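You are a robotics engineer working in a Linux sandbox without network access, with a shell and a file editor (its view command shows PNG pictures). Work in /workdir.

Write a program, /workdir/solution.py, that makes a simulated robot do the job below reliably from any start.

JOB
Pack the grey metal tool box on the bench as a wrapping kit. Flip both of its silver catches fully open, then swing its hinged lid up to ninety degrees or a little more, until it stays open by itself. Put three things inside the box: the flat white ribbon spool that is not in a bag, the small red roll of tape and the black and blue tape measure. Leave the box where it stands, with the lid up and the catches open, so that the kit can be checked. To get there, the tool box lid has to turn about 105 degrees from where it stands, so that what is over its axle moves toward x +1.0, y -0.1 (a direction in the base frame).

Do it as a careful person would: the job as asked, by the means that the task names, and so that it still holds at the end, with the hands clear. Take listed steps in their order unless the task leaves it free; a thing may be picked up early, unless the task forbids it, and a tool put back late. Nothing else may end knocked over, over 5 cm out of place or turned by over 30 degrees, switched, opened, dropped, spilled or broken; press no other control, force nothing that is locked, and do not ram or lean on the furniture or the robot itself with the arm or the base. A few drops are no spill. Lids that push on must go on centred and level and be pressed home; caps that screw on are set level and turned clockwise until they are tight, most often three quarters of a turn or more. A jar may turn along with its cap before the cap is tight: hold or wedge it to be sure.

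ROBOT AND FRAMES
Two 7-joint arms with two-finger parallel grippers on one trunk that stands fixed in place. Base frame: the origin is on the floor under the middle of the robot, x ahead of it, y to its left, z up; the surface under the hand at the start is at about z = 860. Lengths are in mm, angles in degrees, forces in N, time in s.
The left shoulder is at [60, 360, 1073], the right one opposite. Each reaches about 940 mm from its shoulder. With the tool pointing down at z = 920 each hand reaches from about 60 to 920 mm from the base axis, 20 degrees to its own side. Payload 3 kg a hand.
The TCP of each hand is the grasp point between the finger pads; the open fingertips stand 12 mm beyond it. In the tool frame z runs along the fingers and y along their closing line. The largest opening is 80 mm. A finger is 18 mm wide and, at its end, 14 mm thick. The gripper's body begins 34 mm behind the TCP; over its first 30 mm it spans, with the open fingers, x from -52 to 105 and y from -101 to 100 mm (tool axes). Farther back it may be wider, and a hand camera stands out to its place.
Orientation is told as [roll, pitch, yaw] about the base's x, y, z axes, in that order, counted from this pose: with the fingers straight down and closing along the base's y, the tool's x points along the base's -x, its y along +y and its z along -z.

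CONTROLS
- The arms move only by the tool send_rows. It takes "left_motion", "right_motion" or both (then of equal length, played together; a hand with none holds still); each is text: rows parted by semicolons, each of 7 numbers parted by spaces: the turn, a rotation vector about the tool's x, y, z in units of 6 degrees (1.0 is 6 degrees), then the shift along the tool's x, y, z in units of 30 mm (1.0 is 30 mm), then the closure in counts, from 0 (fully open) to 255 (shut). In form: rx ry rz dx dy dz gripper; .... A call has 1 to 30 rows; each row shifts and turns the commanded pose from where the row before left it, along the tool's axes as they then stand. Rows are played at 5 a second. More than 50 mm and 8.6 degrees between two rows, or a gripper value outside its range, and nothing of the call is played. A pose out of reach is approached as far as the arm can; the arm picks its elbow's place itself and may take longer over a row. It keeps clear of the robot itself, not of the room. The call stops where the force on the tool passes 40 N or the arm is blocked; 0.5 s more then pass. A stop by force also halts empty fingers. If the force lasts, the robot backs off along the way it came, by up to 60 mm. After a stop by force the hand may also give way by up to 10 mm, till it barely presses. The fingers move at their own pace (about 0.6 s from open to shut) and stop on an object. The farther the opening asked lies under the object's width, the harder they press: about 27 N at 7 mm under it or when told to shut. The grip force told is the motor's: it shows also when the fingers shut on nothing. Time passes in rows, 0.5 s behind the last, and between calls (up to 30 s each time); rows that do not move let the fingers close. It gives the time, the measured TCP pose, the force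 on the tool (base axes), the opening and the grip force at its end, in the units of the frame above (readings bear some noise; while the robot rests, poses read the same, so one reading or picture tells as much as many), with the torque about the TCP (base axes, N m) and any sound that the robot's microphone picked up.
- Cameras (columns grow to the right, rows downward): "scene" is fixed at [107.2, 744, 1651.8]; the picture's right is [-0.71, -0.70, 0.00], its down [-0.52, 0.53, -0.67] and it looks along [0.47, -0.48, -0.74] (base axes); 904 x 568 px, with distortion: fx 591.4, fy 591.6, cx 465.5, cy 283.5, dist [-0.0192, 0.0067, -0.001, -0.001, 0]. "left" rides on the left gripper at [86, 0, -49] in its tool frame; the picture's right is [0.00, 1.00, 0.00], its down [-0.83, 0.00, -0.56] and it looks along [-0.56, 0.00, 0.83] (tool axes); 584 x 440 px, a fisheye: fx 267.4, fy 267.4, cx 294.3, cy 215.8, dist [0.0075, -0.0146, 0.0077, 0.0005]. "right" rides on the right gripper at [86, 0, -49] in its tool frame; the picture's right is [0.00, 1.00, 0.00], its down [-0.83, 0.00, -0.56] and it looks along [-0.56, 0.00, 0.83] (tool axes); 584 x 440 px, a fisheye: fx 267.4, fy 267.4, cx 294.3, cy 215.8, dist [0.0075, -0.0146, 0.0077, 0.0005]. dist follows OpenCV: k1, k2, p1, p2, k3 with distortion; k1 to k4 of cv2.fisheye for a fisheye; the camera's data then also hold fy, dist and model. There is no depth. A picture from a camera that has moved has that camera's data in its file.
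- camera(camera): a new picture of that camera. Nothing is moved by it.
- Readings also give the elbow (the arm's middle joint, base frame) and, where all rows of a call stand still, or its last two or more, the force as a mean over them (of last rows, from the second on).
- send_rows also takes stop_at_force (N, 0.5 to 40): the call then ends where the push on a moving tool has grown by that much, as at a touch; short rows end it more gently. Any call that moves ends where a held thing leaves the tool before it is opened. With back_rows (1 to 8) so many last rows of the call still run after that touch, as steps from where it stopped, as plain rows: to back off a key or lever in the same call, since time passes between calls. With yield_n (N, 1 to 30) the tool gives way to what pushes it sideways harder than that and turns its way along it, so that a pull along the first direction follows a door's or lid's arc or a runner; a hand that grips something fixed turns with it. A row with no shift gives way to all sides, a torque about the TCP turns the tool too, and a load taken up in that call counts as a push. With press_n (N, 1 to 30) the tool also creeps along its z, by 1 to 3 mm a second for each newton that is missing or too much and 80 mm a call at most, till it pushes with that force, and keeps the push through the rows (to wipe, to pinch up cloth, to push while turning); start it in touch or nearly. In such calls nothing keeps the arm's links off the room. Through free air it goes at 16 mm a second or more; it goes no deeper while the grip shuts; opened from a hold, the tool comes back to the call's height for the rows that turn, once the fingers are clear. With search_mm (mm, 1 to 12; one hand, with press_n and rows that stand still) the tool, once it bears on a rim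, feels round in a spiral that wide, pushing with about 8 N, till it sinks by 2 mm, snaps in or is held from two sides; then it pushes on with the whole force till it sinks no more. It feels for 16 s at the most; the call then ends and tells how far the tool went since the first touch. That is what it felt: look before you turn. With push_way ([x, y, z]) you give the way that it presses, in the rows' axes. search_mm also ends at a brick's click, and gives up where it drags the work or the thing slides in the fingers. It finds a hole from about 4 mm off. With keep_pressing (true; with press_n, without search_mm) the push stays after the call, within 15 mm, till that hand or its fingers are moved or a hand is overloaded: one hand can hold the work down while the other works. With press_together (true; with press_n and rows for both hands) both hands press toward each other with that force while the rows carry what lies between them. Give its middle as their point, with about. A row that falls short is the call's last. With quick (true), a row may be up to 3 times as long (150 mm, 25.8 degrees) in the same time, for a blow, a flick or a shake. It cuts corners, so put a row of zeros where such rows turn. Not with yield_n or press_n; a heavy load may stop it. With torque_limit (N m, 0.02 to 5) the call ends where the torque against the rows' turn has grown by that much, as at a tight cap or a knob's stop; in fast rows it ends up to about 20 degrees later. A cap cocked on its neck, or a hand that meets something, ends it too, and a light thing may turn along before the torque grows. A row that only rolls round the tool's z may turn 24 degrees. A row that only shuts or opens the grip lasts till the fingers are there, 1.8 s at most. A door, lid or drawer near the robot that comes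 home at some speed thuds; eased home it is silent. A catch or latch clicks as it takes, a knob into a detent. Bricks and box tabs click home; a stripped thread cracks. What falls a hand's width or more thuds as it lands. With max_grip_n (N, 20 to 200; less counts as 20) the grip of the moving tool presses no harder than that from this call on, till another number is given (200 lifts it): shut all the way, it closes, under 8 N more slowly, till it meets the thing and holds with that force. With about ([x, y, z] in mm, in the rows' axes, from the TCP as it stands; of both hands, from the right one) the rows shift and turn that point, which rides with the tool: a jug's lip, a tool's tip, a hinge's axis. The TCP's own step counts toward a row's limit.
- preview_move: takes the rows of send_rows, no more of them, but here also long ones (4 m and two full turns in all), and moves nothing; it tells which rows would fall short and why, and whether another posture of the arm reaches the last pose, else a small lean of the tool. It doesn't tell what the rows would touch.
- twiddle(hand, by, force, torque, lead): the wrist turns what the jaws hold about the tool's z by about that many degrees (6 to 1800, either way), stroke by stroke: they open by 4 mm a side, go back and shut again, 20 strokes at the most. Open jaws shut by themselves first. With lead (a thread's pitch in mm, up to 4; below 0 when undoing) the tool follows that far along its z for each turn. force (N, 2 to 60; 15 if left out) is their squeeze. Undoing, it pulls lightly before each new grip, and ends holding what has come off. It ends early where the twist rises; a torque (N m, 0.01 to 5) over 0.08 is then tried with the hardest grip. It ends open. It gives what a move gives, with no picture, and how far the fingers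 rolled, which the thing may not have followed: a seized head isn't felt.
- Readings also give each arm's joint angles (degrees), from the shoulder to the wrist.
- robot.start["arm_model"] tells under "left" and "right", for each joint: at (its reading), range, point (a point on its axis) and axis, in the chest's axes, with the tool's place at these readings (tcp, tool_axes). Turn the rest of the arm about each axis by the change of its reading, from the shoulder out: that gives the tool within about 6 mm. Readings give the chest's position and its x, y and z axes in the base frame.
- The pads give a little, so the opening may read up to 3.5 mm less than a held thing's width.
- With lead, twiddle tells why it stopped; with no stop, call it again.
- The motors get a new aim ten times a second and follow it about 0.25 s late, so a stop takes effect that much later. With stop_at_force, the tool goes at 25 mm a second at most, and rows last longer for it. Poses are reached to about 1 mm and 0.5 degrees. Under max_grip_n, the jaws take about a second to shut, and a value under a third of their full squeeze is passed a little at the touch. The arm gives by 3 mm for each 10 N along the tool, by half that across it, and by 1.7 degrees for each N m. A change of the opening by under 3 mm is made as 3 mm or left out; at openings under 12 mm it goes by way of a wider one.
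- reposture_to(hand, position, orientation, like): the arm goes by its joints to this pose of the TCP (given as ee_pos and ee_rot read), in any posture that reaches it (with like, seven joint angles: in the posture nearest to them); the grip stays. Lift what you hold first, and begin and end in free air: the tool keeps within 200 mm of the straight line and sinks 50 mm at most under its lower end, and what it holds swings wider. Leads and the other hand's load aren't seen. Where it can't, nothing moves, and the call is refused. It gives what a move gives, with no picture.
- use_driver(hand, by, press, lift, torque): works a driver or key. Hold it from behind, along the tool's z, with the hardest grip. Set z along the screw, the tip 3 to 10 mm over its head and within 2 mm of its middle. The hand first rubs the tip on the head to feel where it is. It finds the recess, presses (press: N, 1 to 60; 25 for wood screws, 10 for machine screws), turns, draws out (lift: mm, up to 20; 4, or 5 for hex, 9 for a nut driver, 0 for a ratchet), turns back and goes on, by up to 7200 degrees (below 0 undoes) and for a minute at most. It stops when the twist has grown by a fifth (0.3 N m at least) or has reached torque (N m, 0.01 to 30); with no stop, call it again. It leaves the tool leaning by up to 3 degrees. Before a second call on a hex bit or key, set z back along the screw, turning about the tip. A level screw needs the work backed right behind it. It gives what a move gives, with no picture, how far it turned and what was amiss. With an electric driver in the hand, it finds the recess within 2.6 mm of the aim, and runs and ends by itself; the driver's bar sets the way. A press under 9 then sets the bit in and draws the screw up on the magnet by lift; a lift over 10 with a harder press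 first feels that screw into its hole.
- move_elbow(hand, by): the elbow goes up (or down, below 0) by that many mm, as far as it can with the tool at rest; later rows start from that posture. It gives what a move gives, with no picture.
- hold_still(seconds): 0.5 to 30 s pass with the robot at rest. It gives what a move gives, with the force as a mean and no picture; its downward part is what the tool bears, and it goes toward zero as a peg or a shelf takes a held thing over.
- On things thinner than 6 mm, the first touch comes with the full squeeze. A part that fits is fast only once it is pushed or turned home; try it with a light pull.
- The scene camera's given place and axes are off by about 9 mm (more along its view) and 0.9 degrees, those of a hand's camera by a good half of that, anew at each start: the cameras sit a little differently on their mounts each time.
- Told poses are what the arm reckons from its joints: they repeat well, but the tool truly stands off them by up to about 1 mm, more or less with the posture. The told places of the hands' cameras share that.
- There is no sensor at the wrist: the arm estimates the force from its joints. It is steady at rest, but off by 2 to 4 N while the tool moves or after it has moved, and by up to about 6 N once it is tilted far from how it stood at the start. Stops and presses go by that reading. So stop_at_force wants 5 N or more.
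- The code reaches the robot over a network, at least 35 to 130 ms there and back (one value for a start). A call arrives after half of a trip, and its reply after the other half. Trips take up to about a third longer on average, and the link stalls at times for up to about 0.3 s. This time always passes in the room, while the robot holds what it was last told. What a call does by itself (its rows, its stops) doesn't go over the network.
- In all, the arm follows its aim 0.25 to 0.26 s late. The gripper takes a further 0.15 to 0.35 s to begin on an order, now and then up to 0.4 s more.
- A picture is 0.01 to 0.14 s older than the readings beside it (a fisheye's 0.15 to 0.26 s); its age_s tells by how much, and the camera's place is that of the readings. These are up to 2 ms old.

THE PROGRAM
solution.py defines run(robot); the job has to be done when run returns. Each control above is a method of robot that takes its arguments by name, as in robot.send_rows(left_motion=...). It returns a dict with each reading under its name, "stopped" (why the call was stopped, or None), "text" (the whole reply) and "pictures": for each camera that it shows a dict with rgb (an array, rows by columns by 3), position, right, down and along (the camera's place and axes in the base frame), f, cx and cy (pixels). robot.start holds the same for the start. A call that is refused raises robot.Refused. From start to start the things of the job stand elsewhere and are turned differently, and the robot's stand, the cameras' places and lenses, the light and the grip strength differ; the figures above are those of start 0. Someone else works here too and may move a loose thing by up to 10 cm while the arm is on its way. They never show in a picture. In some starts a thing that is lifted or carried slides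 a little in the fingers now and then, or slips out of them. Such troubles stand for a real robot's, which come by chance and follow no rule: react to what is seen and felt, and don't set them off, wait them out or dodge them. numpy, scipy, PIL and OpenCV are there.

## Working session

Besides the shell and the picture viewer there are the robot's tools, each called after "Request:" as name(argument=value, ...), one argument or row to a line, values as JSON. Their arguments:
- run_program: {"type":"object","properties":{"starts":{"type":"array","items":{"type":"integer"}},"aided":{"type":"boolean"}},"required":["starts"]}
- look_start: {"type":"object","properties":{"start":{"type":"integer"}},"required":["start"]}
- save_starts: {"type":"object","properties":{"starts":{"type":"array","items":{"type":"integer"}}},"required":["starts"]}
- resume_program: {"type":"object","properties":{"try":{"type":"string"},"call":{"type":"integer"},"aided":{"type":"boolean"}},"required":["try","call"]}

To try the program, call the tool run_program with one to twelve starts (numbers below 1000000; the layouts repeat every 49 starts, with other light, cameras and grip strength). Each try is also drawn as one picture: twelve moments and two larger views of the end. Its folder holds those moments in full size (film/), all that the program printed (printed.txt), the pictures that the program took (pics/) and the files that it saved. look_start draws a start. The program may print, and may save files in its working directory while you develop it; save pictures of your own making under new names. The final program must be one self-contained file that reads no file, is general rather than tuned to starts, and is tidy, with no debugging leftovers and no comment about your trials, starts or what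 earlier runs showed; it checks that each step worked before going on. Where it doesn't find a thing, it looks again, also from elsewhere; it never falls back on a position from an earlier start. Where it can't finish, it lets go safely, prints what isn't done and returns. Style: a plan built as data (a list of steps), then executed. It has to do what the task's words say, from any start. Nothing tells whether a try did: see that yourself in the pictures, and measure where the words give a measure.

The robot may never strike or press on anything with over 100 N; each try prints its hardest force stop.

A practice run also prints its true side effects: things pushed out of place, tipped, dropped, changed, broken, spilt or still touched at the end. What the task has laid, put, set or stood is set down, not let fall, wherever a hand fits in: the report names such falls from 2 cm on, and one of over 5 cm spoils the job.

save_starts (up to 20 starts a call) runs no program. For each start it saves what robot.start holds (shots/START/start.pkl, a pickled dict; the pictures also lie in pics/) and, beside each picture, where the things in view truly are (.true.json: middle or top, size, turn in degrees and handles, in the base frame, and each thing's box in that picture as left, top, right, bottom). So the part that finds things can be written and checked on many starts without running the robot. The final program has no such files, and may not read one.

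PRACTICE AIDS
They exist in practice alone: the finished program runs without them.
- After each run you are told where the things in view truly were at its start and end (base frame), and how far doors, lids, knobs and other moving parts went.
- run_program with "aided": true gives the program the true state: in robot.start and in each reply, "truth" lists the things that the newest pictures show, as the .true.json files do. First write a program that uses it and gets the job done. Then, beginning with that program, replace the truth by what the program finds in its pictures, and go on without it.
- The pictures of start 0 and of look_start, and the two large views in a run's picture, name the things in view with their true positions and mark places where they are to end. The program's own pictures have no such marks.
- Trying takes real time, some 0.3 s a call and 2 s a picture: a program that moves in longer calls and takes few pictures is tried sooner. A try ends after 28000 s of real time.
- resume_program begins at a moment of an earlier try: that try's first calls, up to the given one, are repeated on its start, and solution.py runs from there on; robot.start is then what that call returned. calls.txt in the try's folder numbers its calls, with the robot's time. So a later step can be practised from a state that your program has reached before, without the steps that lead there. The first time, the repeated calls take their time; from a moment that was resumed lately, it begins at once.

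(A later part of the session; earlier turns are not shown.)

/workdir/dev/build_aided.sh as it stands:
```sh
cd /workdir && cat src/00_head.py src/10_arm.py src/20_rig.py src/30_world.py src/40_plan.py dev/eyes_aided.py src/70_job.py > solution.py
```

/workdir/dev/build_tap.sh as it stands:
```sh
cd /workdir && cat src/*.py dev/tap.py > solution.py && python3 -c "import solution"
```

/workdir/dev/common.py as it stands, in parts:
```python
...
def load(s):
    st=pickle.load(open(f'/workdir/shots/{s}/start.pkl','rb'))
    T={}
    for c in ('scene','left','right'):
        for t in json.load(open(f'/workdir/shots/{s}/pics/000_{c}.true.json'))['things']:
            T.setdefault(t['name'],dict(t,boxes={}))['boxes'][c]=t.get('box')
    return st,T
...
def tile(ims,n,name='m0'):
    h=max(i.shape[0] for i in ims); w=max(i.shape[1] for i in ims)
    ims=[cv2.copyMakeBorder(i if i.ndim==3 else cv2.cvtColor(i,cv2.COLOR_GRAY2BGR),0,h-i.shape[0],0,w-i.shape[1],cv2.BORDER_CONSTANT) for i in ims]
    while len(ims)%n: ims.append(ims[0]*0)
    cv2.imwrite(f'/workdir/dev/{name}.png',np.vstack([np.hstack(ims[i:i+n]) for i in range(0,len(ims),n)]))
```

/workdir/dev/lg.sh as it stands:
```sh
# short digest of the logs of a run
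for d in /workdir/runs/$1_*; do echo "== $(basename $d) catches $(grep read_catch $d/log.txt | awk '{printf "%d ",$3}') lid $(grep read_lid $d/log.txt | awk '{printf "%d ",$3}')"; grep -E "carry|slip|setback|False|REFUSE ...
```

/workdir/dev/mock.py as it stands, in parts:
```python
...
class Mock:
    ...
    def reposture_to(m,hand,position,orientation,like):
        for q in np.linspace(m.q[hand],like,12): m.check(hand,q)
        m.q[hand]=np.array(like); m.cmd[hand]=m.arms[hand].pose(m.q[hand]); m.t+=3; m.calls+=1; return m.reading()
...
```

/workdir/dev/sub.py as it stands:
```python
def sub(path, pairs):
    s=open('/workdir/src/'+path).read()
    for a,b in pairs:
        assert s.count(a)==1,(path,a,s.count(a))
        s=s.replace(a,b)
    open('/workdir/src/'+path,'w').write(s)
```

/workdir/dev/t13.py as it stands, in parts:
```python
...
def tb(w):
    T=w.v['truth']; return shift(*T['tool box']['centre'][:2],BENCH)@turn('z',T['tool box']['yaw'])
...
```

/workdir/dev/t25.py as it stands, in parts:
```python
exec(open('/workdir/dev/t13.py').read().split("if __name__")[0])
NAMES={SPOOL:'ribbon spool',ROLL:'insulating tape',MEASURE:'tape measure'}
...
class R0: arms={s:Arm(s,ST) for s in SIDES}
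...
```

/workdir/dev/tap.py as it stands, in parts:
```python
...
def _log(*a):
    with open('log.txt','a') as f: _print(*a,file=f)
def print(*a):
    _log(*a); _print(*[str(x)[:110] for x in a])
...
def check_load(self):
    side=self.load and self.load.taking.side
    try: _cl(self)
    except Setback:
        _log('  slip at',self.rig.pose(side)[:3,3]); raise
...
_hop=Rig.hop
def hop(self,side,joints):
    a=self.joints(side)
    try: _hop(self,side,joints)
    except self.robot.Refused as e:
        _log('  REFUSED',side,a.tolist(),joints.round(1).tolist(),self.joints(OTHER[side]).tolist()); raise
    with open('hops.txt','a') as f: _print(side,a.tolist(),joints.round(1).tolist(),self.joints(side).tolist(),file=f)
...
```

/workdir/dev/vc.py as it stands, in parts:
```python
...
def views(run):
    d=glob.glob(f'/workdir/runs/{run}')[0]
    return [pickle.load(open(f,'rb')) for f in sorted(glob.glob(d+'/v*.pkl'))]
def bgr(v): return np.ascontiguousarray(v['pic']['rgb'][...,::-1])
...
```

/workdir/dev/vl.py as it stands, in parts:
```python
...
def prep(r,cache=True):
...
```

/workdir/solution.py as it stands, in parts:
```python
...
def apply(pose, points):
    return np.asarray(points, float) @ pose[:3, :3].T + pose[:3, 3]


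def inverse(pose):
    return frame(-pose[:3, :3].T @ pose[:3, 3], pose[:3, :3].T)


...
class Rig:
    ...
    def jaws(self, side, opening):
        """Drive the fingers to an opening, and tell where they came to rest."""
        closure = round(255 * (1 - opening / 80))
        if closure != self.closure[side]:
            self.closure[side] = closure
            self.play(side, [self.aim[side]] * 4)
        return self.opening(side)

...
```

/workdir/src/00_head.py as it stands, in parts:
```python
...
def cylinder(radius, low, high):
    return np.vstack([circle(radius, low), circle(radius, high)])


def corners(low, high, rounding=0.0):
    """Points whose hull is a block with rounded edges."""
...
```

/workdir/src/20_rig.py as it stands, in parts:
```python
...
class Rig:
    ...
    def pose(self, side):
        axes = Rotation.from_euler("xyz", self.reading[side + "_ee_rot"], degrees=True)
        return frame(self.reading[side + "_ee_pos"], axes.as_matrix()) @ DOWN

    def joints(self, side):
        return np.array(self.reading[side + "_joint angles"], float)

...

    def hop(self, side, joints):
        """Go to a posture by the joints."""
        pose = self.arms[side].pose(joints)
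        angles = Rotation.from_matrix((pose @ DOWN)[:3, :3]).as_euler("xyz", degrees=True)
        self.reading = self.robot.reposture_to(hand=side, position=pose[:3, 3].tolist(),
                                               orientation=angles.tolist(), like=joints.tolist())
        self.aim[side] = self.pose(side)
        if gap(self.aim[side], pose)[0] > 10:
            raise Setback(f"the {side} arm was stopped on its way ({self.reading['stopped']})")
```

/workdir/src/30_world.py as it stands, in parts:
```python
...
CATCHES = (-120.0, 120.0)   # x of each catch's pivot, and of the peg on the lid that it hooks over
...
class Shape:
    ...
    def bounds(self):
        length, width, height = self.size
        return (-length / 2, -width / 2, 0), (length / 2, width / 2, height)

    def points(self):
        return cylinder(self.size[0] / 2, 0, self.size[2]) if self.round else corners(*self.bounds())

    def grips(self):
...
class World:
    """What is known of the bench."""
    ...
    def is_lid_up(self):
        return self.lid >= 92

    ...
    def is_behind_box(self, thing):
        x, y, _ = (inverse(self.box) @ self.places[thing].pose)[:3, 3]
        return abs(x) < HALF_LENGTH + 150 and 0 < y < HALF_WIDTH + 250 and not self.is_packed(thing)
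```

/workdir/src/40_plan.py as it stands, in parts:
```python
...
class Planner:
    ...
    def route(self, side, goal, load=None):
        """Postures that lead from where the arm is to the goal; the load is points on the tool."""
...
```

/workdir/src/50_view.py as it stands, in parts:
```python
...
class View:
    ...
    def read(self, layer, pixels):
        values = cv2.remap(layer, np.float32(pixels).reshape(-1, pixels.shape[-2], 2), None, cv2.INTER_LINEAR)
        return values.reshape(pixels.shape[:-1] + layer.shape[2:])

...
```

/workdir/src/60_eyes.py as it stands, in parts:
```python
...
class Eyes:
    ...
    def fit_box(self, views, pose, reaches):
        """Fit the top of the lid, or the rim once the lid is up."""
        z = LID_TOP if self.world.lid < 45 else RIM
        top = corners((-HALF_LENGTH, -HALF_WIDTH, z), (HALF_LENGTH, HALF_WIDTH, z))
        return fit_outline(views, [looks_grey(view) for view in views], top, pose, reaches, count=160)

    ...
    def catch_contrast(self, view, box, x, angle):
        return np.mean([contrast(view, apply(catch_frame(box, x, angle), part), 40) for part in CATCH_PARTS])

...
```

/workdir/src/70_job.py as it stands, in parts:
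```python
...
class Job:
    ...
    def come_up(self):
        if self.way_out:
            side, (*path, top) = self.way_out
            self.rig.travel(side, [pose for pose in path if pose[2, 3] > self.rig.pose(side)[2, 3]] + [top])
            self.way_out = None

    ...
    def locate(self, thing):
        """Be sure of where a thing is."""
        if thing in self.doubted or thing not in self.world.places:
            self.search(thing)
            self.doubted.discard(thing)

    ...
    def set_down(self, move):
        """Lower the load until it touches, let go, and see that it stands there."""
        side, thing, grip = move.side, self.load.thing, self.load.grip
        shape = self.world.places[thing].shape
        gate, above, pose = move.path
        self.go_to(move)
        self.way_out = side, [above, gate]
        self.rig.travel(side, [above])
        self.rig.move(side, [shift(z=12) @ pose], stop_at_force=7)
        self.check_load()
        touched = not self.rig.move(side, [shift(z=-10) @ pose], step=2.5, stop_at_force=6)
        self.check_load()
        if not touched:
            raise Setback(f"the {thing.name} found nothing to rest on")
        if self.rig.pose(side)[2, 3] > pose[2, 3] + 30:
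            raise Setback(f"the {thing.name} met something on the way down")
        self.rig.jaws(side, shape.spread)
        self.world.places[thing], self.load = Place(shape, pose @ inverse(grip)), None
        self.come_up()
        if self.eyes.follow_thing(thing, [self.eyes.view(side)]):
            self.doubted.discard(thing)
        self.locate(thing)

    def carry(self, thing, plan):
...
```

```bash
cd /workdir; cat > /tmp/e.py <<'EOF'
import sys; sys.path.insert(0,'/workdir/dev')
from sub import sub
sub('30_world.py',[('''        return cylinder(self.size[0] / 2, 0, self.size[2]) if self.round else corners(*self.bounds())
''','''        """Points round its foot and its top, and one under its middle."""
        rings = cylinder(1, 0, 1)
        if not self.round:
            rings[:, :2] /= abs(rings[:, :2]).max(-1, keepdims=True)
        return np.vstack([rings, (0, 0, 0)]) * self.bounds()[1]
''')])
sub('20_rig.py',[('''    def hop(self, side, joints):
        """Go to a posture by the joints."""
''','''    def hop(self, side, joints, splits=3):
        """Go to a posture by the joints, in shorter legs if the robot refuses the whole way."""
'''),
('''        self.reading = self.robot.reposture_to(hand=side, position=pose[:3, 3].tolist(),
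                                               orientation=angles.tolist(), like=joints.tolist())
''','''        try:
            self.reading = self.robot.reposture_to(hand=side, position=pose[:3, 3].tolist(),
                                                   orientation=angles.tolist(), like=joints.tolist())
        except self.robot.Refused:
            if not splits:
                raise
            for stop in ((self.joints(side) + joints) / 2, joints):
                self.hop(side, stop, splits - 1)
''')])
sub('70_job.py',[('''            self.locate(thing)
            if self.world.is_behind_box(thing) and''','''            if self.world.is_lid_up():
                return
            self.locate(thing)
            if self.world.is_behind_box(thing) and''')])
s=open('/workdir/dev/tap.py').read()
s=s.replace("def hop(self,side,joints):","def hop(self,side,joints,splits=3):").replace("try: _hop(self,side,joints)","if splits<3: _log('  REFUSED',splits)\n    try: _hop(self,side,joints,splits)")
open('/workdir/dev/tap.py','w').write(s)
EOF
python3 /tmp/e.py
cat > dev/t40.py <<'EOF'
exec(open('/workdir/dev/t25.py').read().split("if __name__=='__main__':")[0])
import glob,os
R=[]
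for d in sorted(glob.glob('/workdir/runs/01[234]_*')):
    r=os.path.basename(d); W=prep(r); s=''
    for i,w in enumerate(W):
        wh=w.v['where']
        if wh[-1]=='look' and wh[-2] in('open_catch','inspect'):
            E=Eyes(R0,World()); E.world.box=w.v['box']; E.world.lid=w.v['truth']['tool box lid']['now']
            f=E.fit_box([w],E.world.box,(10,4,3))
            for x,n in zip(CATCHES,('left','right')):
                t=w.v['truth'][n+' tool box catch']['now']; A=np.arange(0,96,2)
                a=[A[np.argmax([E.catch_contrast(w,b,x,k) for k in A])] for b in (E.world.box,f.pose,tb(w))]
                R.append([t,*a,E.world.lid]); s+=f' {t:.0f}:{a[0]}/{a[1]}/{a[2]}'
    print(r,s,flush=True)
R=np.array(R); 
for m in (R[:,4]<45,R[:,4]>45):
    O=R[(R[:,0]>70)&m][:,1:4]; print(O.mean(0),O.std(0),O.min(0),O.max(0))
EOF
python3 dev/t40.py 2>&1 | grep -v array
```

```text
012_start201  80:84/84/78 0:0/0/0 80:84/82/78 80:78/78/80 80:82/80/84 80:78/74/70 80:82/80/82 80:76/72/68
012_start204  80:82/84/84 0:0/0/2 80:82/82/82 80:76/76/80 80:72/24/78 80:76/64/76
012_start206  80:84/84/84 0:0/0/0 80:82/84/82 80:82/82/80 80:78/76/80 80:74/72/76
013_start201  80:84/84/78 0:0/0/0 80:84/82/78 80:76/76/78 80:80/80/76 80:76/74/78
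013_start208  80:80/84/80 0:2/0/2 80:80/84/80 80:82/78/94 80:78/78/80 80:74/68/88
013_start209  80:82/80/80 0:22/24/24 80:84/80/82 80:76/88/84 80:78/78/76 80:78/78/82
013_start211  80:84/82/82 0:0/0/0 80:84/82/80 80:82/72/76 80:82/82/80 80:76/74/72
014_start197  80:80/76/76 0:0/0/0 80:78/76/76 80:70/68/72 80:76/84/76 80:90/70/90
014_start198  80:78/74/84 0:12/10/8 80:78/76/84 80:84/94/76 80:78/76/72 80:82/78/86
014_start199  80:80/40/76 0:0/0/2 80:80/42/76 80:72/70/76 80:82/42/76 80:74/70/78
014_start200  80:68/86/88 0:2/0/0 80:68/82/86 80:80/74/80 80:78/78/76 80:74/74/90
014_start202  80:82/84/84 0:8/6/4 80:80/84/80 80:80/88/80 80:82/80/86 80:80/82/76
014_start208  80:80/84/80 0:2/0/2 80:80/82/80 80:78/74/90 80:78/76/80 80:74/68/88 80:80/78/80 80:72/68/88
[79.69 78.51 80.62] [ 4.21 10.14  4.2 ] [68. 40. 72.] [84. 94. 94.]
[78.  72.6 79.6] [ 3.76 11.82  5.76] [72. 24. 68.] [90. 84. 90.]
```

```bash
cd /workdir; cat > dev/inject.py <<'EOF'

_dropped=set(); _tr=Job.transit; _rng=np.random.default_rng()
def transit(self,side,joints):
    if self.load and self.load.taking.side==side and self.load.thing not in _dropped:
        self.come_up(); _dropped.add(self.load.thing)
        pts=apply(inverse(self.load.grip),self.world.places[self.load.thing].shape.points())
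        hops=[self.rig.joints(side)]+self.planner.route(side,joints,pts); f=_rng.uniform(0,len(hops)-1); k=int(f)
        for h in hops[1:k+1]: self.rig.hop(side,h)
        self.rig.hop(side,hops[k]+(f-k)*(hops[k+1]-hops[k])); self.rig.jaws(side,80); self.rig.jaws(side,0)
        self.check_load()
    _tr(self,side,joints)
Job.transit=transit
EOF
sh dev/build_tap.sh; cat dev/inject.py >> solution.py
```

```text
(no output)
```

Request:
run_program(
  starts=[203,205,207,210],
  aided=true,
)

```text
start 203: the program ran to its end; ended at 455 s after 200 calls; force stops 0; side effects: ribbon spool was dropped, not set down; insulating tape was dropped, not set down; ribbon spool was let fall 30 cm into its place; insulating tape was let fall 31 cm into its place; picture: runs/016_start203/film.png
truly, at the start (base frame, mm): left tool box catch middle [519.0, -38.0, 980.0], turned to 0.0 degrees (shut 0.0, open 80.0); right tool box catch middle [396.0, -244.0, 980.0], turned to 0.0 degrees (shut 0.0, open 80.0); tool box lid middle [544.0, -199.0, 1000.0], turned to -0.0 degrees (shut 0.0, open 105.0); ribbon spool middle [877.0, 347.0, 872.0], turned -90.0 degrees; insulating tape middle [350.0, 388.0, 869.0], turned -80.0 degrees; tool box middle [544.0, -199.0, 920.0], turned -121.0 degrees; tape measure middle [396.0, 87.0, 893.0], turned -37.0 degrees; barcode scanner trigger middle [818.0, -479.0, 985.0], turned to -0.0 degrees (shut 0.0, open 12.0); barcode scanner middle [830.0, -510.0, 956.0], turned -160.0 degrees
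truly, at the end (base frame, mm): left tool box catch middle [525.0, -27.0, 959.0], turned to 80.0 degrees (shut 0.0, open 80.0); right tool box catch middle [402.0, -233.0, 959.0], turned to 80.0 degrees (shut 0.0, open 80.0); tool box lid middle [667.0, -273.0, 1069.0], turned to 105.0 degrees (shut 0.0, open 105.0); ribbon spool middle [582.0, -143.0, 876.0], turned -158.0 degrees; tool box top [544.0, -199.0, 864.0], turned -121.0 degrees; insulating tape middle [502.0, -260.0, 873.0], turned 69.0 degrees; tool box middle [544.0, -199.0, 920.0], turned -121.0 degrees; tape measure middle [495.0, -193.0, 897.0], turned -31.0 degrees
truly, parts that move: left tool box catch turns from 0 (shut) to 80 (open) degrees: 0 at the start, 0 to 80 on the way, 80 at the end; right tool box catch turns from 0 (shut) to 80 (open) degrees: 0 at the start, 0 to 80 on the way, 80 at the end; tool box lid turns from 0 (shut) to 105 (open) degrees: -0 at the start, -0 to 105 on the way, 105 at the end; barcode scanner trigger turns from 0 (shut) to 12 (open) degrees: -0 at the start, -0 to -0 on the way, -0 at the end; right carton flap turns from 0 (shut) to 190 (open) degrees: -0 at the start, -0 to -0 on the way, -0 at the end; terminal void key slides from 0 (shut) to 2 (open) mm: -0 at the start, -0 to -0 on the way, -0 at the end; terminal scrap key slides from 0 (shut) to 2 (open) mm: -0 at the start, -0 to -0 on the way, -0 at the end; parcel scale tare button slides from 0 (shut) to 2 (open) mm: -0 at the start, -0 to -0 on the way, -0 at the end
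setback (pack the ribbon spool): the hand met something beside the ribbon spool
setback (pack the ribbon spool): the ribbon spool has slipped out
setback (pack the roll of tape): the roll of tape has slipped out
setback (pack the tape measure): the tape measure has slipped out
the kit is packed

start 205: the program ran to its end; ended at 715 s after 310 calls; force stops 0; side effects: ribbon spool was dropped, not set down; ribbon spool was let fall 31 cm into its place; picture: runs/016_start205/film.png
truly, at the start (base frame, mm): left tool box catch middle [412.0, -440.0, 980.0], turned to 0.0 degrees (shut 0.0, open 80.0); right tool box catch middle [640.0, -364.0, 980.0], turned to 0.0 degrees (shut 0.0, open 80.0); tool box lid middle [499.0, -301.0, 1000.0], turned to -0.0 degrees (shut 0.0, open 105.0); ribbon spool middle [827.0, 397.0, 872.0], turned -90.0 degrees; insulating tape middle [302.0, 349.0, 869.0], turned 41.0 degrees; tool box middle [499.0, -301.0, 920.0], turned 18.0 degrees; tape measure middle [397.0, 8.0, 893.0], turned -22.0 degrees
truly, at the end (base frame, mm): left tool box catch middle [401.0, -444.0, 959.0], turned to 80.0 degrees (shut 0.0, open 80.0); right tool box catch middle [628.0, -368.0, 959.0], turned to 80.0 degrees (shut 0.0, open 80.0); tool box lid middle [454.0, -165.0, 1069.0], turned to 105.0 degrees (shut 0.0, open 105.0); ribbon spool middle [548.0, 236.0, 889.0], turned -54.0 degrees; insulating tape middle [426.0, -320.0, 873.0], turned 42.0 degrees; tool box middle [499.0, -301.0, 920.0], turned 19.0 degrees; tape measure middle [504.0, -317.0, 897.0], turned 119.0 degrees
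truly, parts that move: left tool box catch turns from 0 (shut) to 80 (open) degrees: 0 at the start, 0 to 80 on the way, 80 at the end; right tool box catch turns from 0 (shut) to 80 (open) degrees: 0 at the start, 0 to 80 on the way, 80 at the end; tool box lid turns from 0 (shut) to 105 (open) degrees: -0 at the start, -0 to 105 on the way, 105 at the end; parcel scale tare button slides from 0 (shut) to 2 (open) mm: -0 at the start, -0 to -0 on the way, -0 at the end; barcode scanner trigger turns from 0 (shut) to 12 (open) degrees: -0 at the start, -0 to -0 on the way, -0 at the end; right carton flap turns from 0 (shut) to 190 (open) degrees: -0 at the start, -0 to -0 on the way, -0 at the end; clamshell lid turns from 0 (shut) to 170 (open) degrees: -0 at the start, -0 to -0 on the way, -0 at the end; terminal void key slides from 0 (shut) to 2 (open) mm: -0 at the start, -0 to -0 on the way, -0 at the end
setback (pack the ribbon spool): the ribbon spool has slipped out
setback (pack the ribbon spool): the ribbon spool is not where it was
setback (pack the ribbon spool): the ribbon spool is not where it was
setback (pack the ribbon spool): the ribbon spool is not where it was
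setback (pack the roll of tape): the right arm was stopped on its way (stopped (right hand): the held thing le
setback (pack the tape measure): the tape measure has slipped out
setback (pack the tape measure): the right hand fell short of its aim (stopped in row 4 (right hand): the held
setback (pack the ribbon spool): the ribbon spool is not where it was
setback (pack the ribbon spool): the ribbon spool is not where it was
setback (pack the ribbon spool): the ribbon spool is not where it was
setback (pack the ribbon spool): the ribbon spool is not where it was
not done: pack the ribbon spool

start 207: the program ran to its end; ended at 918 s after 490 calls; force stops 0; side effects: ribbon spool is still touched; ribbon spool was dropped, not set down; ribbon spool was let fall 38 cm into its place; picture: runs/016_start207/film.png
truly, at the start (base frame, mm): left tool box catch middle [643.0, -288.0, 980.0], turned to 0.0 degrees (shut 0.0, open 80.0); right tool box catch middle [403.0, -267.0, 980.0], turned to 0.0 degrees (shut 0.0, open 80.0); tool box lid middle [508.0, -381.0, 1000.0], turned to -0.0 degrees (shut 0.0, open 105.0); ribbon spool middle [827.0, 297.0, 872.0], turned -90.0 degrees; insulating tape middle [327.0, 297.0, 869.0], turned 94.0 degrees; tool box middle [508.0, -381.0, 920.0], turned 175.0 degrees; tape measure middle [279.0, 110.0, 893.0], turned -46.0 degrees
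truly, at the end (base frame, mm): left tool box catch middle [655.0, -290.0, 959.0], turned to 80.0 degrees (shut 0.0, open 80.0); right tool box catch middle [416.0, -269.0, 959.0], turned to 80.0 degrees (shut 0.0, open 80.0); tool box lid middle [496.0, -525.0, 1069.0], turned to 105.0 degrees (shut 0.0, open 105.0); ribbon spool middle [148.0, -179.0, 802.0], turned -29.0 degrees; tool box middle [508.0, -382.0, 920.0], turned 175.0 degrees; tape measure middle [506.0, -401.0, 880.0], turned 85.0 degrees
truly, parts that move: left tool box catch turns from 0 (shut) to 80 (open) degrees: 0 at the start, 0 to 80 on the way, 80 at the end; right tool box catch turns from 0 (shut) to 80 (open) degrees: 0 at the start, 0 to 80 on the way, 80 at the end; tool box lid turns from 0 (shut) to 105 (open) degrees: -0 at the start, -0 to 105 on the way, 105 at the end; barcode scanner trigger turns from 0 (shut) to 12 (open) degrees: -0 at the start, -0 to -0 on the way, -0 at the end; parcel scale tare button slides from 0 (shut) to 2 (open) mm: -0 at the start, -0 to -0 on the way, -0 at the end; right carton flap turns from 0 (shut) to 190 (open) degrees: -0 at the start, -0 to -0 on the way, -0 at the end; left carton flap turns from 0 (shut) to 190 (open) degrees: -0 at the start, -0 to -0 on the way, -0 at the end; clamshell lid turns from 0 (shut) to 170 (open) degrees: -0 at the start, -0 to -0 on the way, -0 at the end
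setback (pack the ribbon spool): the ribbon spool has slipped out
setback (pack the ribbon spool): the ribbon spool is nowhere to be seen
setback (pack the ribbon spool): the ribbon spool is nowhere to be seen
setback (pack the ribbon spool): the ribbon spool is nowhere to be seen
setback (pack the roll of tape): the roll of tape has slipped out
setback (pack the tape measure): the right hand fell short of its aim (stopped in row 4 (right hand): the held
setback (pack the tape measure): the right arm was stopped on its way (stopped (right hand): the held thing le
setback (pack the tape measure): neither arm can carry the tape measure
setback (pack the ribbon spool): the ribbon spool is nowhere to be seen
setback (pack the ribbon spool): the ribbon spool is nowhere to be seen
setback (pack the ribbon spool): the ribbon spool is nowhere to be seen
setback (pack the ribbon spool): the ribbon spool is nowhere to be seen
not done: pack the ribbon spool

start 210: the program ran to its end; ended at 843 s after 448 calls; force stops 0; side effects: ribbon spool was dropped, not set down; ribbon spool was let fall 34 cm into its place; picture: runs/016_start210/film.png
truly, at the start (base frame, mm): left tool box catch middle [768.0, -141.0, 980.0], turned to 0.0 degrees (shut 0.0, open 80.0); right tool box catch middle [528.0, -131.0, 980.0], turned to 0.0 degrees (shut 0.0, open 80.0); tool box lid middle [638.0, -240.0, 1000.0], turned to -0.0 degrees (shut 0.0, open 105.0); ribbon spool middle [827.0, 397.0, 872.0], turned -90.0 degrees; insulating tape middle [270.0, 342.0, 869.0], turned -118.0 degrees; tool box middle [638.0, -240.0, 920.0], turned 178.0 degrees; tape measure middle [220.0, 236.0, 893.0], turned -146.0 degrees; small white box middle [598.0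, 134.0, 890.0], turned -81.0 degrees; bagged tool handle middle [548.0, 272.0, 871.0], turned -54.0 degrees; barcode scanner trigger middle [769.0, -428.0, 985.0], turned to -0.0 degrees (shut 0.0, open 12.0); barcode scanner middle [780.0, -460.0, 956.0], turned -160.0 degrees
truly, at the end (base frame, mm): left tool box catch middle [780.0, -141.0, 959.0], turned to 80.0 degrees (shut 0.0, open 80.0); right tool box catch middle [541.0, -132.0, 959.0], turned to 80.0 degrees (shut 0.0, open 80.0); tool box lid middle [632.0, -383.0, 1069.0], turned to 105.0 degrees (shut 0.0, open 105.0); ribbon spool middle [696.0, 108.0, 905.0], turned -36.0 degrees; tool box top [637.0, -240.0, 864.0], turned 178.0 degrees; insulating tape middle [562.0, -227.0, 873.0], turned -37.0 degrees; tool box middle [637.0, -240.0, 920.0], turned 178.0 degrees; tape measure middle [640.0, -222.0, 897.0], turned 88.0 degrees
truly, parts that move: left tool box catch turns from 0 (shut) to 80 (open) degrees: 0 at the start, 0 to 80 on the way, 80 at the end; right tool box catch turns from 0 (shut) to 80 (open) degrees: 0 at the start, 0 to 80 on the way, 80 at the end; tool box lid turns from 0 (shut) to 105 (open) degrees: -0 at the start, -0 to 105 on the way, 105 at the end; barcode scanner trigger turns from 0 (shut) to 12 (open) degrees: -0 at the start, -0 to -0 on the way, -0 at the end; parcel scale tare button slides from 0 (shut) to 2 (open) mm: -0 at the start, -0 to -0 on the way, -0 at the end; right carton flap turns from 0 (shut) to 190 (open) degrees: -0 at the start, -0 to -0 on the way, -0 at the end; left carton flap turns from 0 (shut) to 190 (open) degrees: -0 at the start, -0 to -0 on the way, -0 at the end; terminal repair key slides from 0 (shut) to 2 (open) mm: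 -0 at the start, -0 to -0 on the way, -0 at the end
setback (pack the ribbon spool): the ribbon spool has slipped out
setback (pack the ribbon spool): the ribbon spool is nowhere to be seen
setback (pack the ribbon spool): the ribbon spool is nowhere to be seen
setback (pack the ribbon spool): the ribbon spool is nowhere to be seen
setback (pack the roll of tape): the roll of tape has slipped out
setback (pack the tape measure): the tape measure has slipped out
setback (pack the ribbon spool): the ribbon spool is nowhere to be seen
setback (pack the ribbon spool): the ribbon spool is nowhere to be seen
setback (pack the ribbon spool): the ribbon spool is nowhere to be seen
setback (pack the ribbon spool): the ribbon spool is nowhere to be seen
not done: pack the ribbon spool
```

```bash
cd /workdir; sh dev/lg.sh 016 120 | grep -v "nowhere\|find_thing ribbon spool False\|not where"; grep -n "ribbon" runs/016_start205/log.txt | sed -n 5,22p | cut -c1-110
```

```text
== 016_start203 catches 80 75 80 80  lid 105 105 105 105 
  carry ribbon spool left cost 0.2+0.9 to [ 571.9 -137.5  880.9] lean 15
  v17 way_clear None
setback (pack the ribbon spool): the hand met something beside the ribbon spool
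  carry ribbon spool left cost 0.3+0.9 to [ 503.3 -252.6  880.9] lean 15
  slip at [ 587.7 -105.7 1184. ]
setback (pack the ribbon spool): the ribbon spool has slipped out
  carry roll of tape right cost 0.3+1.1 to [ 521.8 -274.2  880.1] lean 8
  slip at [ 503.2 -258.  1191.2]
setback (pack the roll of tape): the roll of tape has slipped out
  carry tape measure left cost 0.0+5.4 to [ 496.4 -193.8  911. ] lean 0
  slip at [ 420.1   43.  1198.6]
setback (pack the tape measure): the tape measure has slipped out
  carry tape measure right cost 0.0+5.4 to [ 496.4 -193.8  911. ] lean 0
== 016_start205 catches 80 90 80 80 80 80  lid 105 105 105 105 105 105 
  carry ribbon spool left cost 0.1+1.4 to [415.5 143.5 875. ] lean 0
  slip at [ 571.   207.7 1209.3]
setback (pack the ribbon spool): the ribbon spool has slipped out
  carry ribbon spool right cost 2.9+0.9 to [ 438.9 -329.2  880.9] lean 15
  v21 follow_thing ribbon spool False [-0.7  5.3  3. ] sh0 s0.51
  carry ribbon spool right cost 2.8+0.9 to [ 566.  -286.5  880.9] lean 15
  v25 follow_thing ribbon spool False [2.9 2.9 3. ] sh0 s0.47
  carry ribbon spool right cost 3.1+0.9 to [ 438.9 -329.2  880.9] lean 15
  v28 follow_thing ribbon spool False [0.9 1.9 3. ] sh0 s0.60
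  carry roll of tape right cost 0.6+0.9 to [ 581.2 -303.6  879. ] lean 0
setback (pack the roll of tape): the right arm was stopped on its way (stopped (right hand): the held thing left the too
  slip at [ 521.8  -51.5 1222.1]
  carry roll of tape right cost 2.4+0.7 to [ 426.6 -320.7  881.8] lean 22
  carry tape measure right cost 0.0+0.2 to [ 513.9 -342.   911. ] lean 0
  slip at [ 412.4  -78.1 1241.1]
setback (pack the tape measure): the tape measure has slipped out
  carry tape measure right cost 1.3+0.0 to [ 501.5 -305.   911. ] lean 15
setback (pack the tape measure): the right hand fell short of its aim (stopped in row 4 (right hand): the held thing lef
  slip at [ 422.4  -14.  1005.3]
  carry tape measure right cost 2.6+0.4 to [ 505.3 -316.4  911. ] lean 8
  v49 follow_thing ribbon spool False [0.9 1.9 3. ] sh0 s0.57
  carry ribbon spool left cost 2.7+0.9 to [400.  87. 875.] lean 0
  v53 follow_thing ribbon spool False [0.9 0.4 3. ] sh0 s0.42
  carry ribbon spool left cost 2.9+0.9 to [400. 169. 875.] lean 0
  v57 follow_thing ribbon spool False [1.  5.7 3. ] sh0 s0.56
  carry ribbon spool left cost 2.7+0.9 to [400.  87. 875.] lean 0
  v61 follow_thing ribbon spool False [1.7 1.2 3. ] sh0 s0.46
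  carry ribbon spool left cost 3.1+0.9 to [400. 169. 875.] lean 0
  v65 follow_thing ribbon spool False [-3.   5.7  3. ] sh0 s0.46
  v68 follow_thing ribbon spool False [-3.   5.7  3. ] sh0 s0.54
== 016_start207 catches 80 75 80 70 80 75  lid 106 106 106 106 106 106 
  carry ribbon spool left cost 0.4+1.5 to [ 441.1 -378.8  881.8] lean 22
  slip at [ 353.9 -245.8 1255.4]
setback (pack the ribbon spool): the ribbon spool has slipped out
  carry roll of tape right cost 0.0+0.8 to [ 435.4 -344.9  879. ] lean 0
  slip at [ 316.6  240.3 1187. ]
setback (pack the roll of tape): the roll of tape has slipped out
  carry roll of tape right cost 0.0+0.8 to [ 586.8 -358.4  879. ] lean 0
  carry tape measure right cost 0.0+0.0 to [ 512.5 -336.7  911. ] lean 0
setback (pack the tape measure): the right hand fell short of its aim (stopped in row 4 (right hand): the held thing lef
  slip at [ 277.3  109.5 1006.4]
  carry tape measure right cost 0.0+0.0 to [ 512.5 -336.7  911. ] lean 0
setback (pack the tape measure): the right arm was stopped on its way (stopped (right hand): the held thing left the too
  slip at [ 496.8 -181.  1188.2]
  v64 way_clear [-28.5 106.3   0. ]
setback (pack the tape measure): neither arm can carry the tape measure
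  carry tape measure right cost 0.3+1.0 to [ 506.9 -399.5  880.1] lean 8
  v71 follow_thing tape measure False [ 0.9  1.5 -0. ] sh1 s0.35
  v76 follow_thing ribbon spool False  shNone s0.00
  v119 follow_thing ribbon spool False  shNone s0.00
== 016_start210 catches 80 75 80 75 75 75  lid 106 106 106 106 106 106 
  carry ribbon spool left cost 0.4+2.9 to [ 570.5 -227.2  880.9] lean 15
  slip at [ 655.5   84.4 1251.6]
setback (pack the ribbon spool): the ribbon spool has slipped out
  carry roll of tape right cost 0.6+1.1 to [ 712.6 -260.5  880.1] lean 8
  slip at [ 300.9  206.8 1187.7]
setback (pack the roll of tape): the roll of tape has slipped out
  carry roll of tape right cost 0.9+0.9 to [ 561.9 -227.2  880.9] lean 15
  carry tape measure right cost 3.3+0.0 to [ 639.2 -197.3  911. ] lean 8
  slip at [ 515.1   47.3 1180.9]
setback (pack the tape measure): the tape measure has slipped out
  carry tape measure right cost 0.2+0.0 to [ 638.2 -221.3  911. ] lean 8
  v66 follow_thing ribbon spool False  shNone s0.00
  v109 follow_thing ribbon spool False  shNone s0.00
25:setback (pack the ribbon spool): the ribbon spool has slipped out
26:  v17 attempt == pack the ribbon spool False t=196
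27:  v19 find_thing ribbon spool True [0.3 2.2 3. ] sh0 s0.73
28:  carry ribbon spool right cost 2.9+0.9 to [ 438.9 -329.2  880.9] lean 15
29:  v20 follow_thing ribbon spool True [-0.7  5.3  3. ] sh0 s0.89
30:  v21 follow_thing ribbon spool False [-0.7  5.3  3. ] sh0 s0.51
31:setback (pack the ribbon spool): the ribbon spool is not where it was
32:  v21 attempt == pack the ribbon spool False t=231
33:  v23 find_thing ribbon spool True [0.9 2.4 3. ] sh0 s0.76
34:  carry ribbon spool right cost 2.8+0.9 to [ 566.  -286.5  880.9] lean 15
35:  v24 follow_thing ribbon spool True [2.9 2.9 3. ] sh0 s0.69
36:  v25 follow_thing ribbon spool False [2.9 2.9 3. ] sh0 s0.47
37:setback (pack the ribbon spool): the ribbon spool is not where it was
38:  v25 attempt == pack the ribbon spool False t=272
39:  v27 find_thing ribbon spool True [0.9 1.9 3. ] sh0 s0.77
40:  carry ribbon spool right cost 3.1+0.9 to [ 438.9 -329.2  880.9] lean 15
41:  v28 follow_thing ribbon spool False [0.9 1.9 3. ] sh0 s0.60
42:setback (pack the ribbon spool): the ribbon spool is not where it was
```

```bash
cd /workdir; cat dev/vc.py | head -30; python3 - <<'EOF'
import sys; sys.path.insert(0,'/workdir/dev')
from vc import *
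A=views('016_start205'); B=views('016_start210')
print(A[21]['truth']['ribbon spool'], B[19]['truth'].get('ribbon spool'))
tile([bgr(A[i]) for i in (19,20,21)]+[bgr(B[i]) for i in (18,19,21)],3)
EOF
```

```text
import pickle,glob,sys,numpy as np,cv2
sys.path.insert(0,'/workdir/dev')
from common import *
def views(run):
    d=glob.glob(f'/workdir/runs/{run}')[0]
    return [pickle.load(open(f,'rb')) for f in sorted(glob.glob(d+'/v*.pkl'))]
def bgr(v): return np.ascontiguousarray(v['pic']['rgb'][...,::-1])
RUNS=[f'011_start{s}' for s in (103,105,111,112,114,117,125,127,132,134,139,142)]
{'name': 'ribbon spool', 'centre': [548.0, 236.0, 889.0], 'size': [135.0, 135.0, 23.0], 'yaw': -54.0, 'tilt': 15, 'foot_top_z': [857.0, 921.0]} {'name': 'ribbon spool', 'centre': [696.0, 108.0, 905.0], 'size': [135.0, 135.0, 23.0], 'yaw': -36.0, 'tilt': 32, 'foot_top_z': [849.0, 961.0]}
```

View /workdir/dev/m0.png

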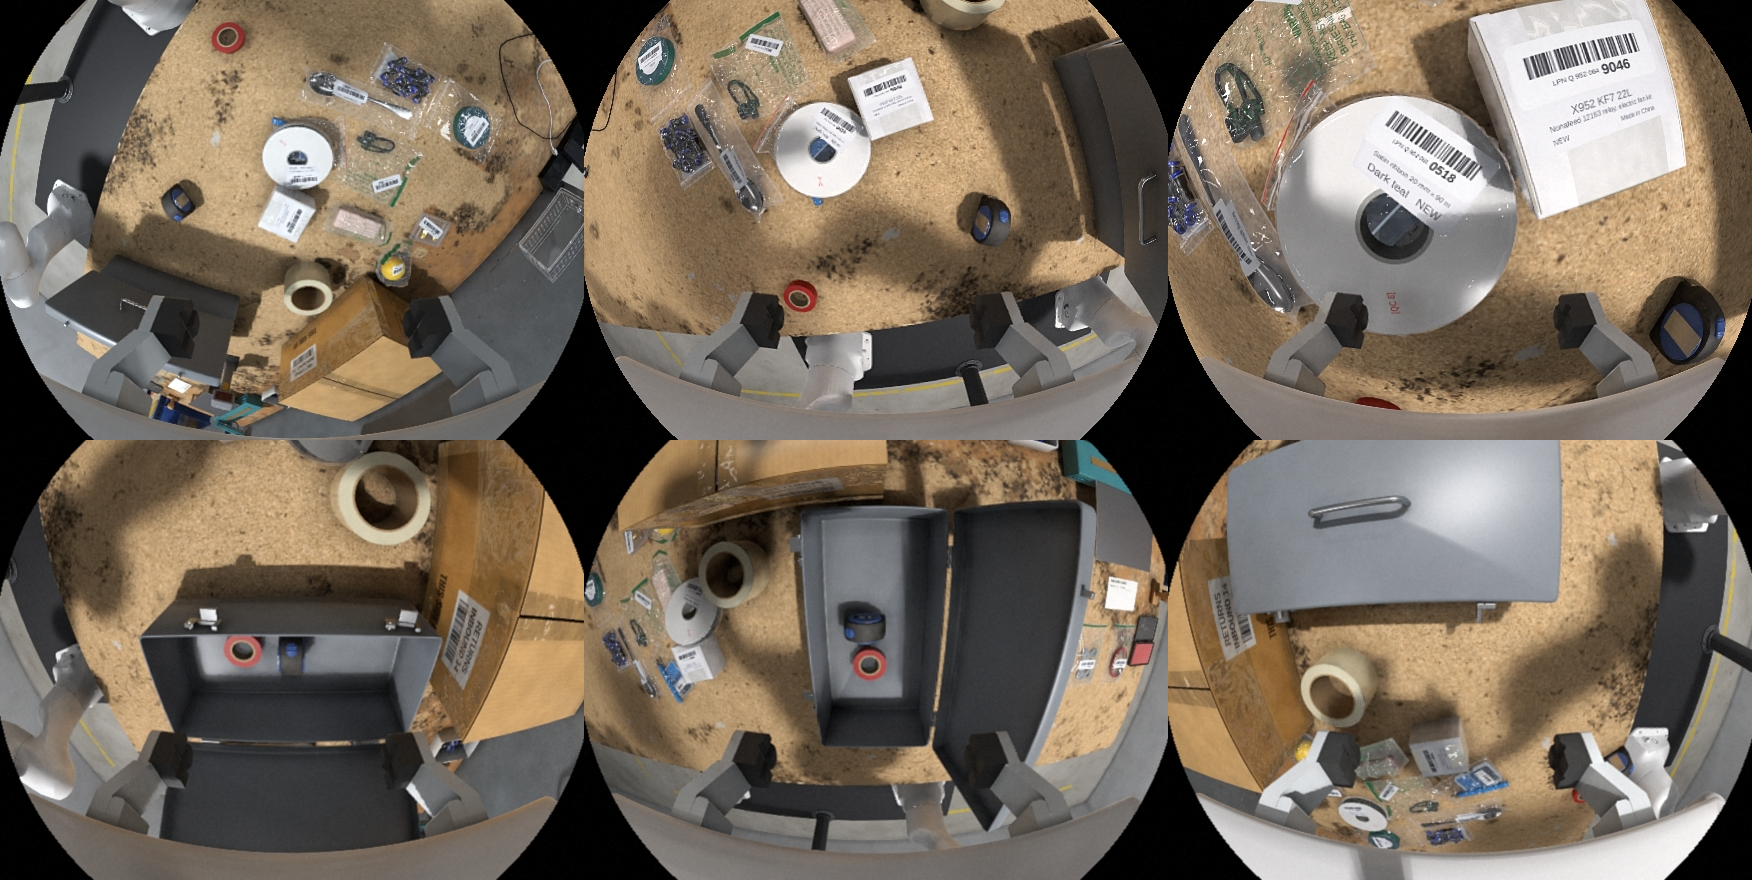

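```bash
cd /workdir; sed -i "s|sorted(glob.glob(d+'/v\*.pkl'))|sorted(glob.glob(d+'/v*.pkl'),key=lambda f:int(f.split('/v')[-1][:-4]))|" dev/vc.py; sed -n '/raise the lid/,/slip at/p' runs/016_start203/log.txt | cut -c1-120; echo; sed -n '/slip at \[ 496.8/,/check the kit/p' runs/016_start207/log.txt | cut -c1-110 | grep -v "find_box\|read_"; grep -h "ribbon spool False" runs/016_start210/log.txt | grep find | head -4; python3 - <<'EOF'
import sys; sys.path.insert(0,'/workdir/dev')
from vc import *
A=views('016_start203'); B=views('016_start210'); C=views('016_start207')
tile([bgr(A[17]),bgr(B[18]),bgr(B[19]),bgr(C[64]),bgr(C[66]),bgr(C[71])],3)
EOF
```

```text
  v15 attempt == raise the lid True t=146
  carry ribbon spool left cost 0.2+0.9 to [ 571.9 -137.5  880.9] lean 15
  v16 follow_thing ribbon spool True [1.6 0.9 0. ] sh0 s1.00
  v17 follow_thing ribbon spool True [ 1.2 -0.5  0. ] sh0 s0.95
  v17 play left stopped in row 4 (left hand): the force on the tool changed  dz 7.3
  v17 way_clear None
setback (pack the ribbon spool): the hand met something beside the ribbon spool
  v17 attempt == pack the ribbon spool False t=178
  v19 find_thing ribbon spool True [1.8 0.6 0. ] sh0 s0.90
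  carry ribbon spool left cost 0.3+0.9 to [ 503.3 -252.6  880.9] lean 15
  v20 follow_thing ribbon spool True [1.7 1.4 0. ] sh0 s0.99
  v21 follow_thing ribbon spool True [1.2 0.8 0. ] sh0 s0.96
  slip at [ 587.7 -105.7 1184. ]

  slip at [ 496.8 -181.  1188.2]
  v62 attempt == pack the tape measure False t=548
  v64 find_thing tape measure True [ 0.2 -2.   0. ] sh1 s0.90
  v64 way_clear [-28.5 106.3   0. ]
  v65 follow_thing tape measure True [ 0.3 -1.9  0. ] sh1 s0.87
  v66 follow_thing tape measure True [-0.1 -1.7  0. ] sh1 s0.89
  v66 play right stopped in row 4 (right hand): the force on the tool changed dz 12.3
setback (pack the tape measure): neither arm can carry the tape measure
  v66 attempt == pack the tape measure False t=587
  v68 find_thing tape measure True [ 0.3 -1.7  0. ] sh1 s0.94
  carry tape measure right cost 0.3+1.0 to [ 506.9 -399.5  880.1] lean 8
  v69 follow_thing tape measure True [ 0.2 -1.2  0. ] sh1 s0.90
  v70 follow_thing tape measure True [-0. -1.  0.] sh1 s0.94
  v70 play right stopped in row 8 (right hand): the force on the tool changed dz 9.7
  v71 follow_thing tape measure False [ 0.9  1.5 -0. ] sh1 s0.35
  v73 find_thing tape measure True [0.2 8.4 0. ] sh1 s0.62
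  v73 attempt == pack the tape measure True t=657
  v76 follow_thing ribbon spool False  shNone s0.00
  v76 find_thing ribbon spool False  shNone s0.63
  v76 follow_thing roll of tape True [-0.   0.3  0. ] sh0 s1.00
  v76 follow_thing tape measure True [0.2 9.2 0. ] sh1 s0.65
  v76 attempt == check the kit True t=677
  v19 find_thing ribbon spool False  shNone s0.38
  v29 find_thing ribbon spool False  shNone s0.34
  v39 find_thing ribbon spool False  shNone s0.48
  v49 find_thing ribbon spool False  shNone s0.36
```

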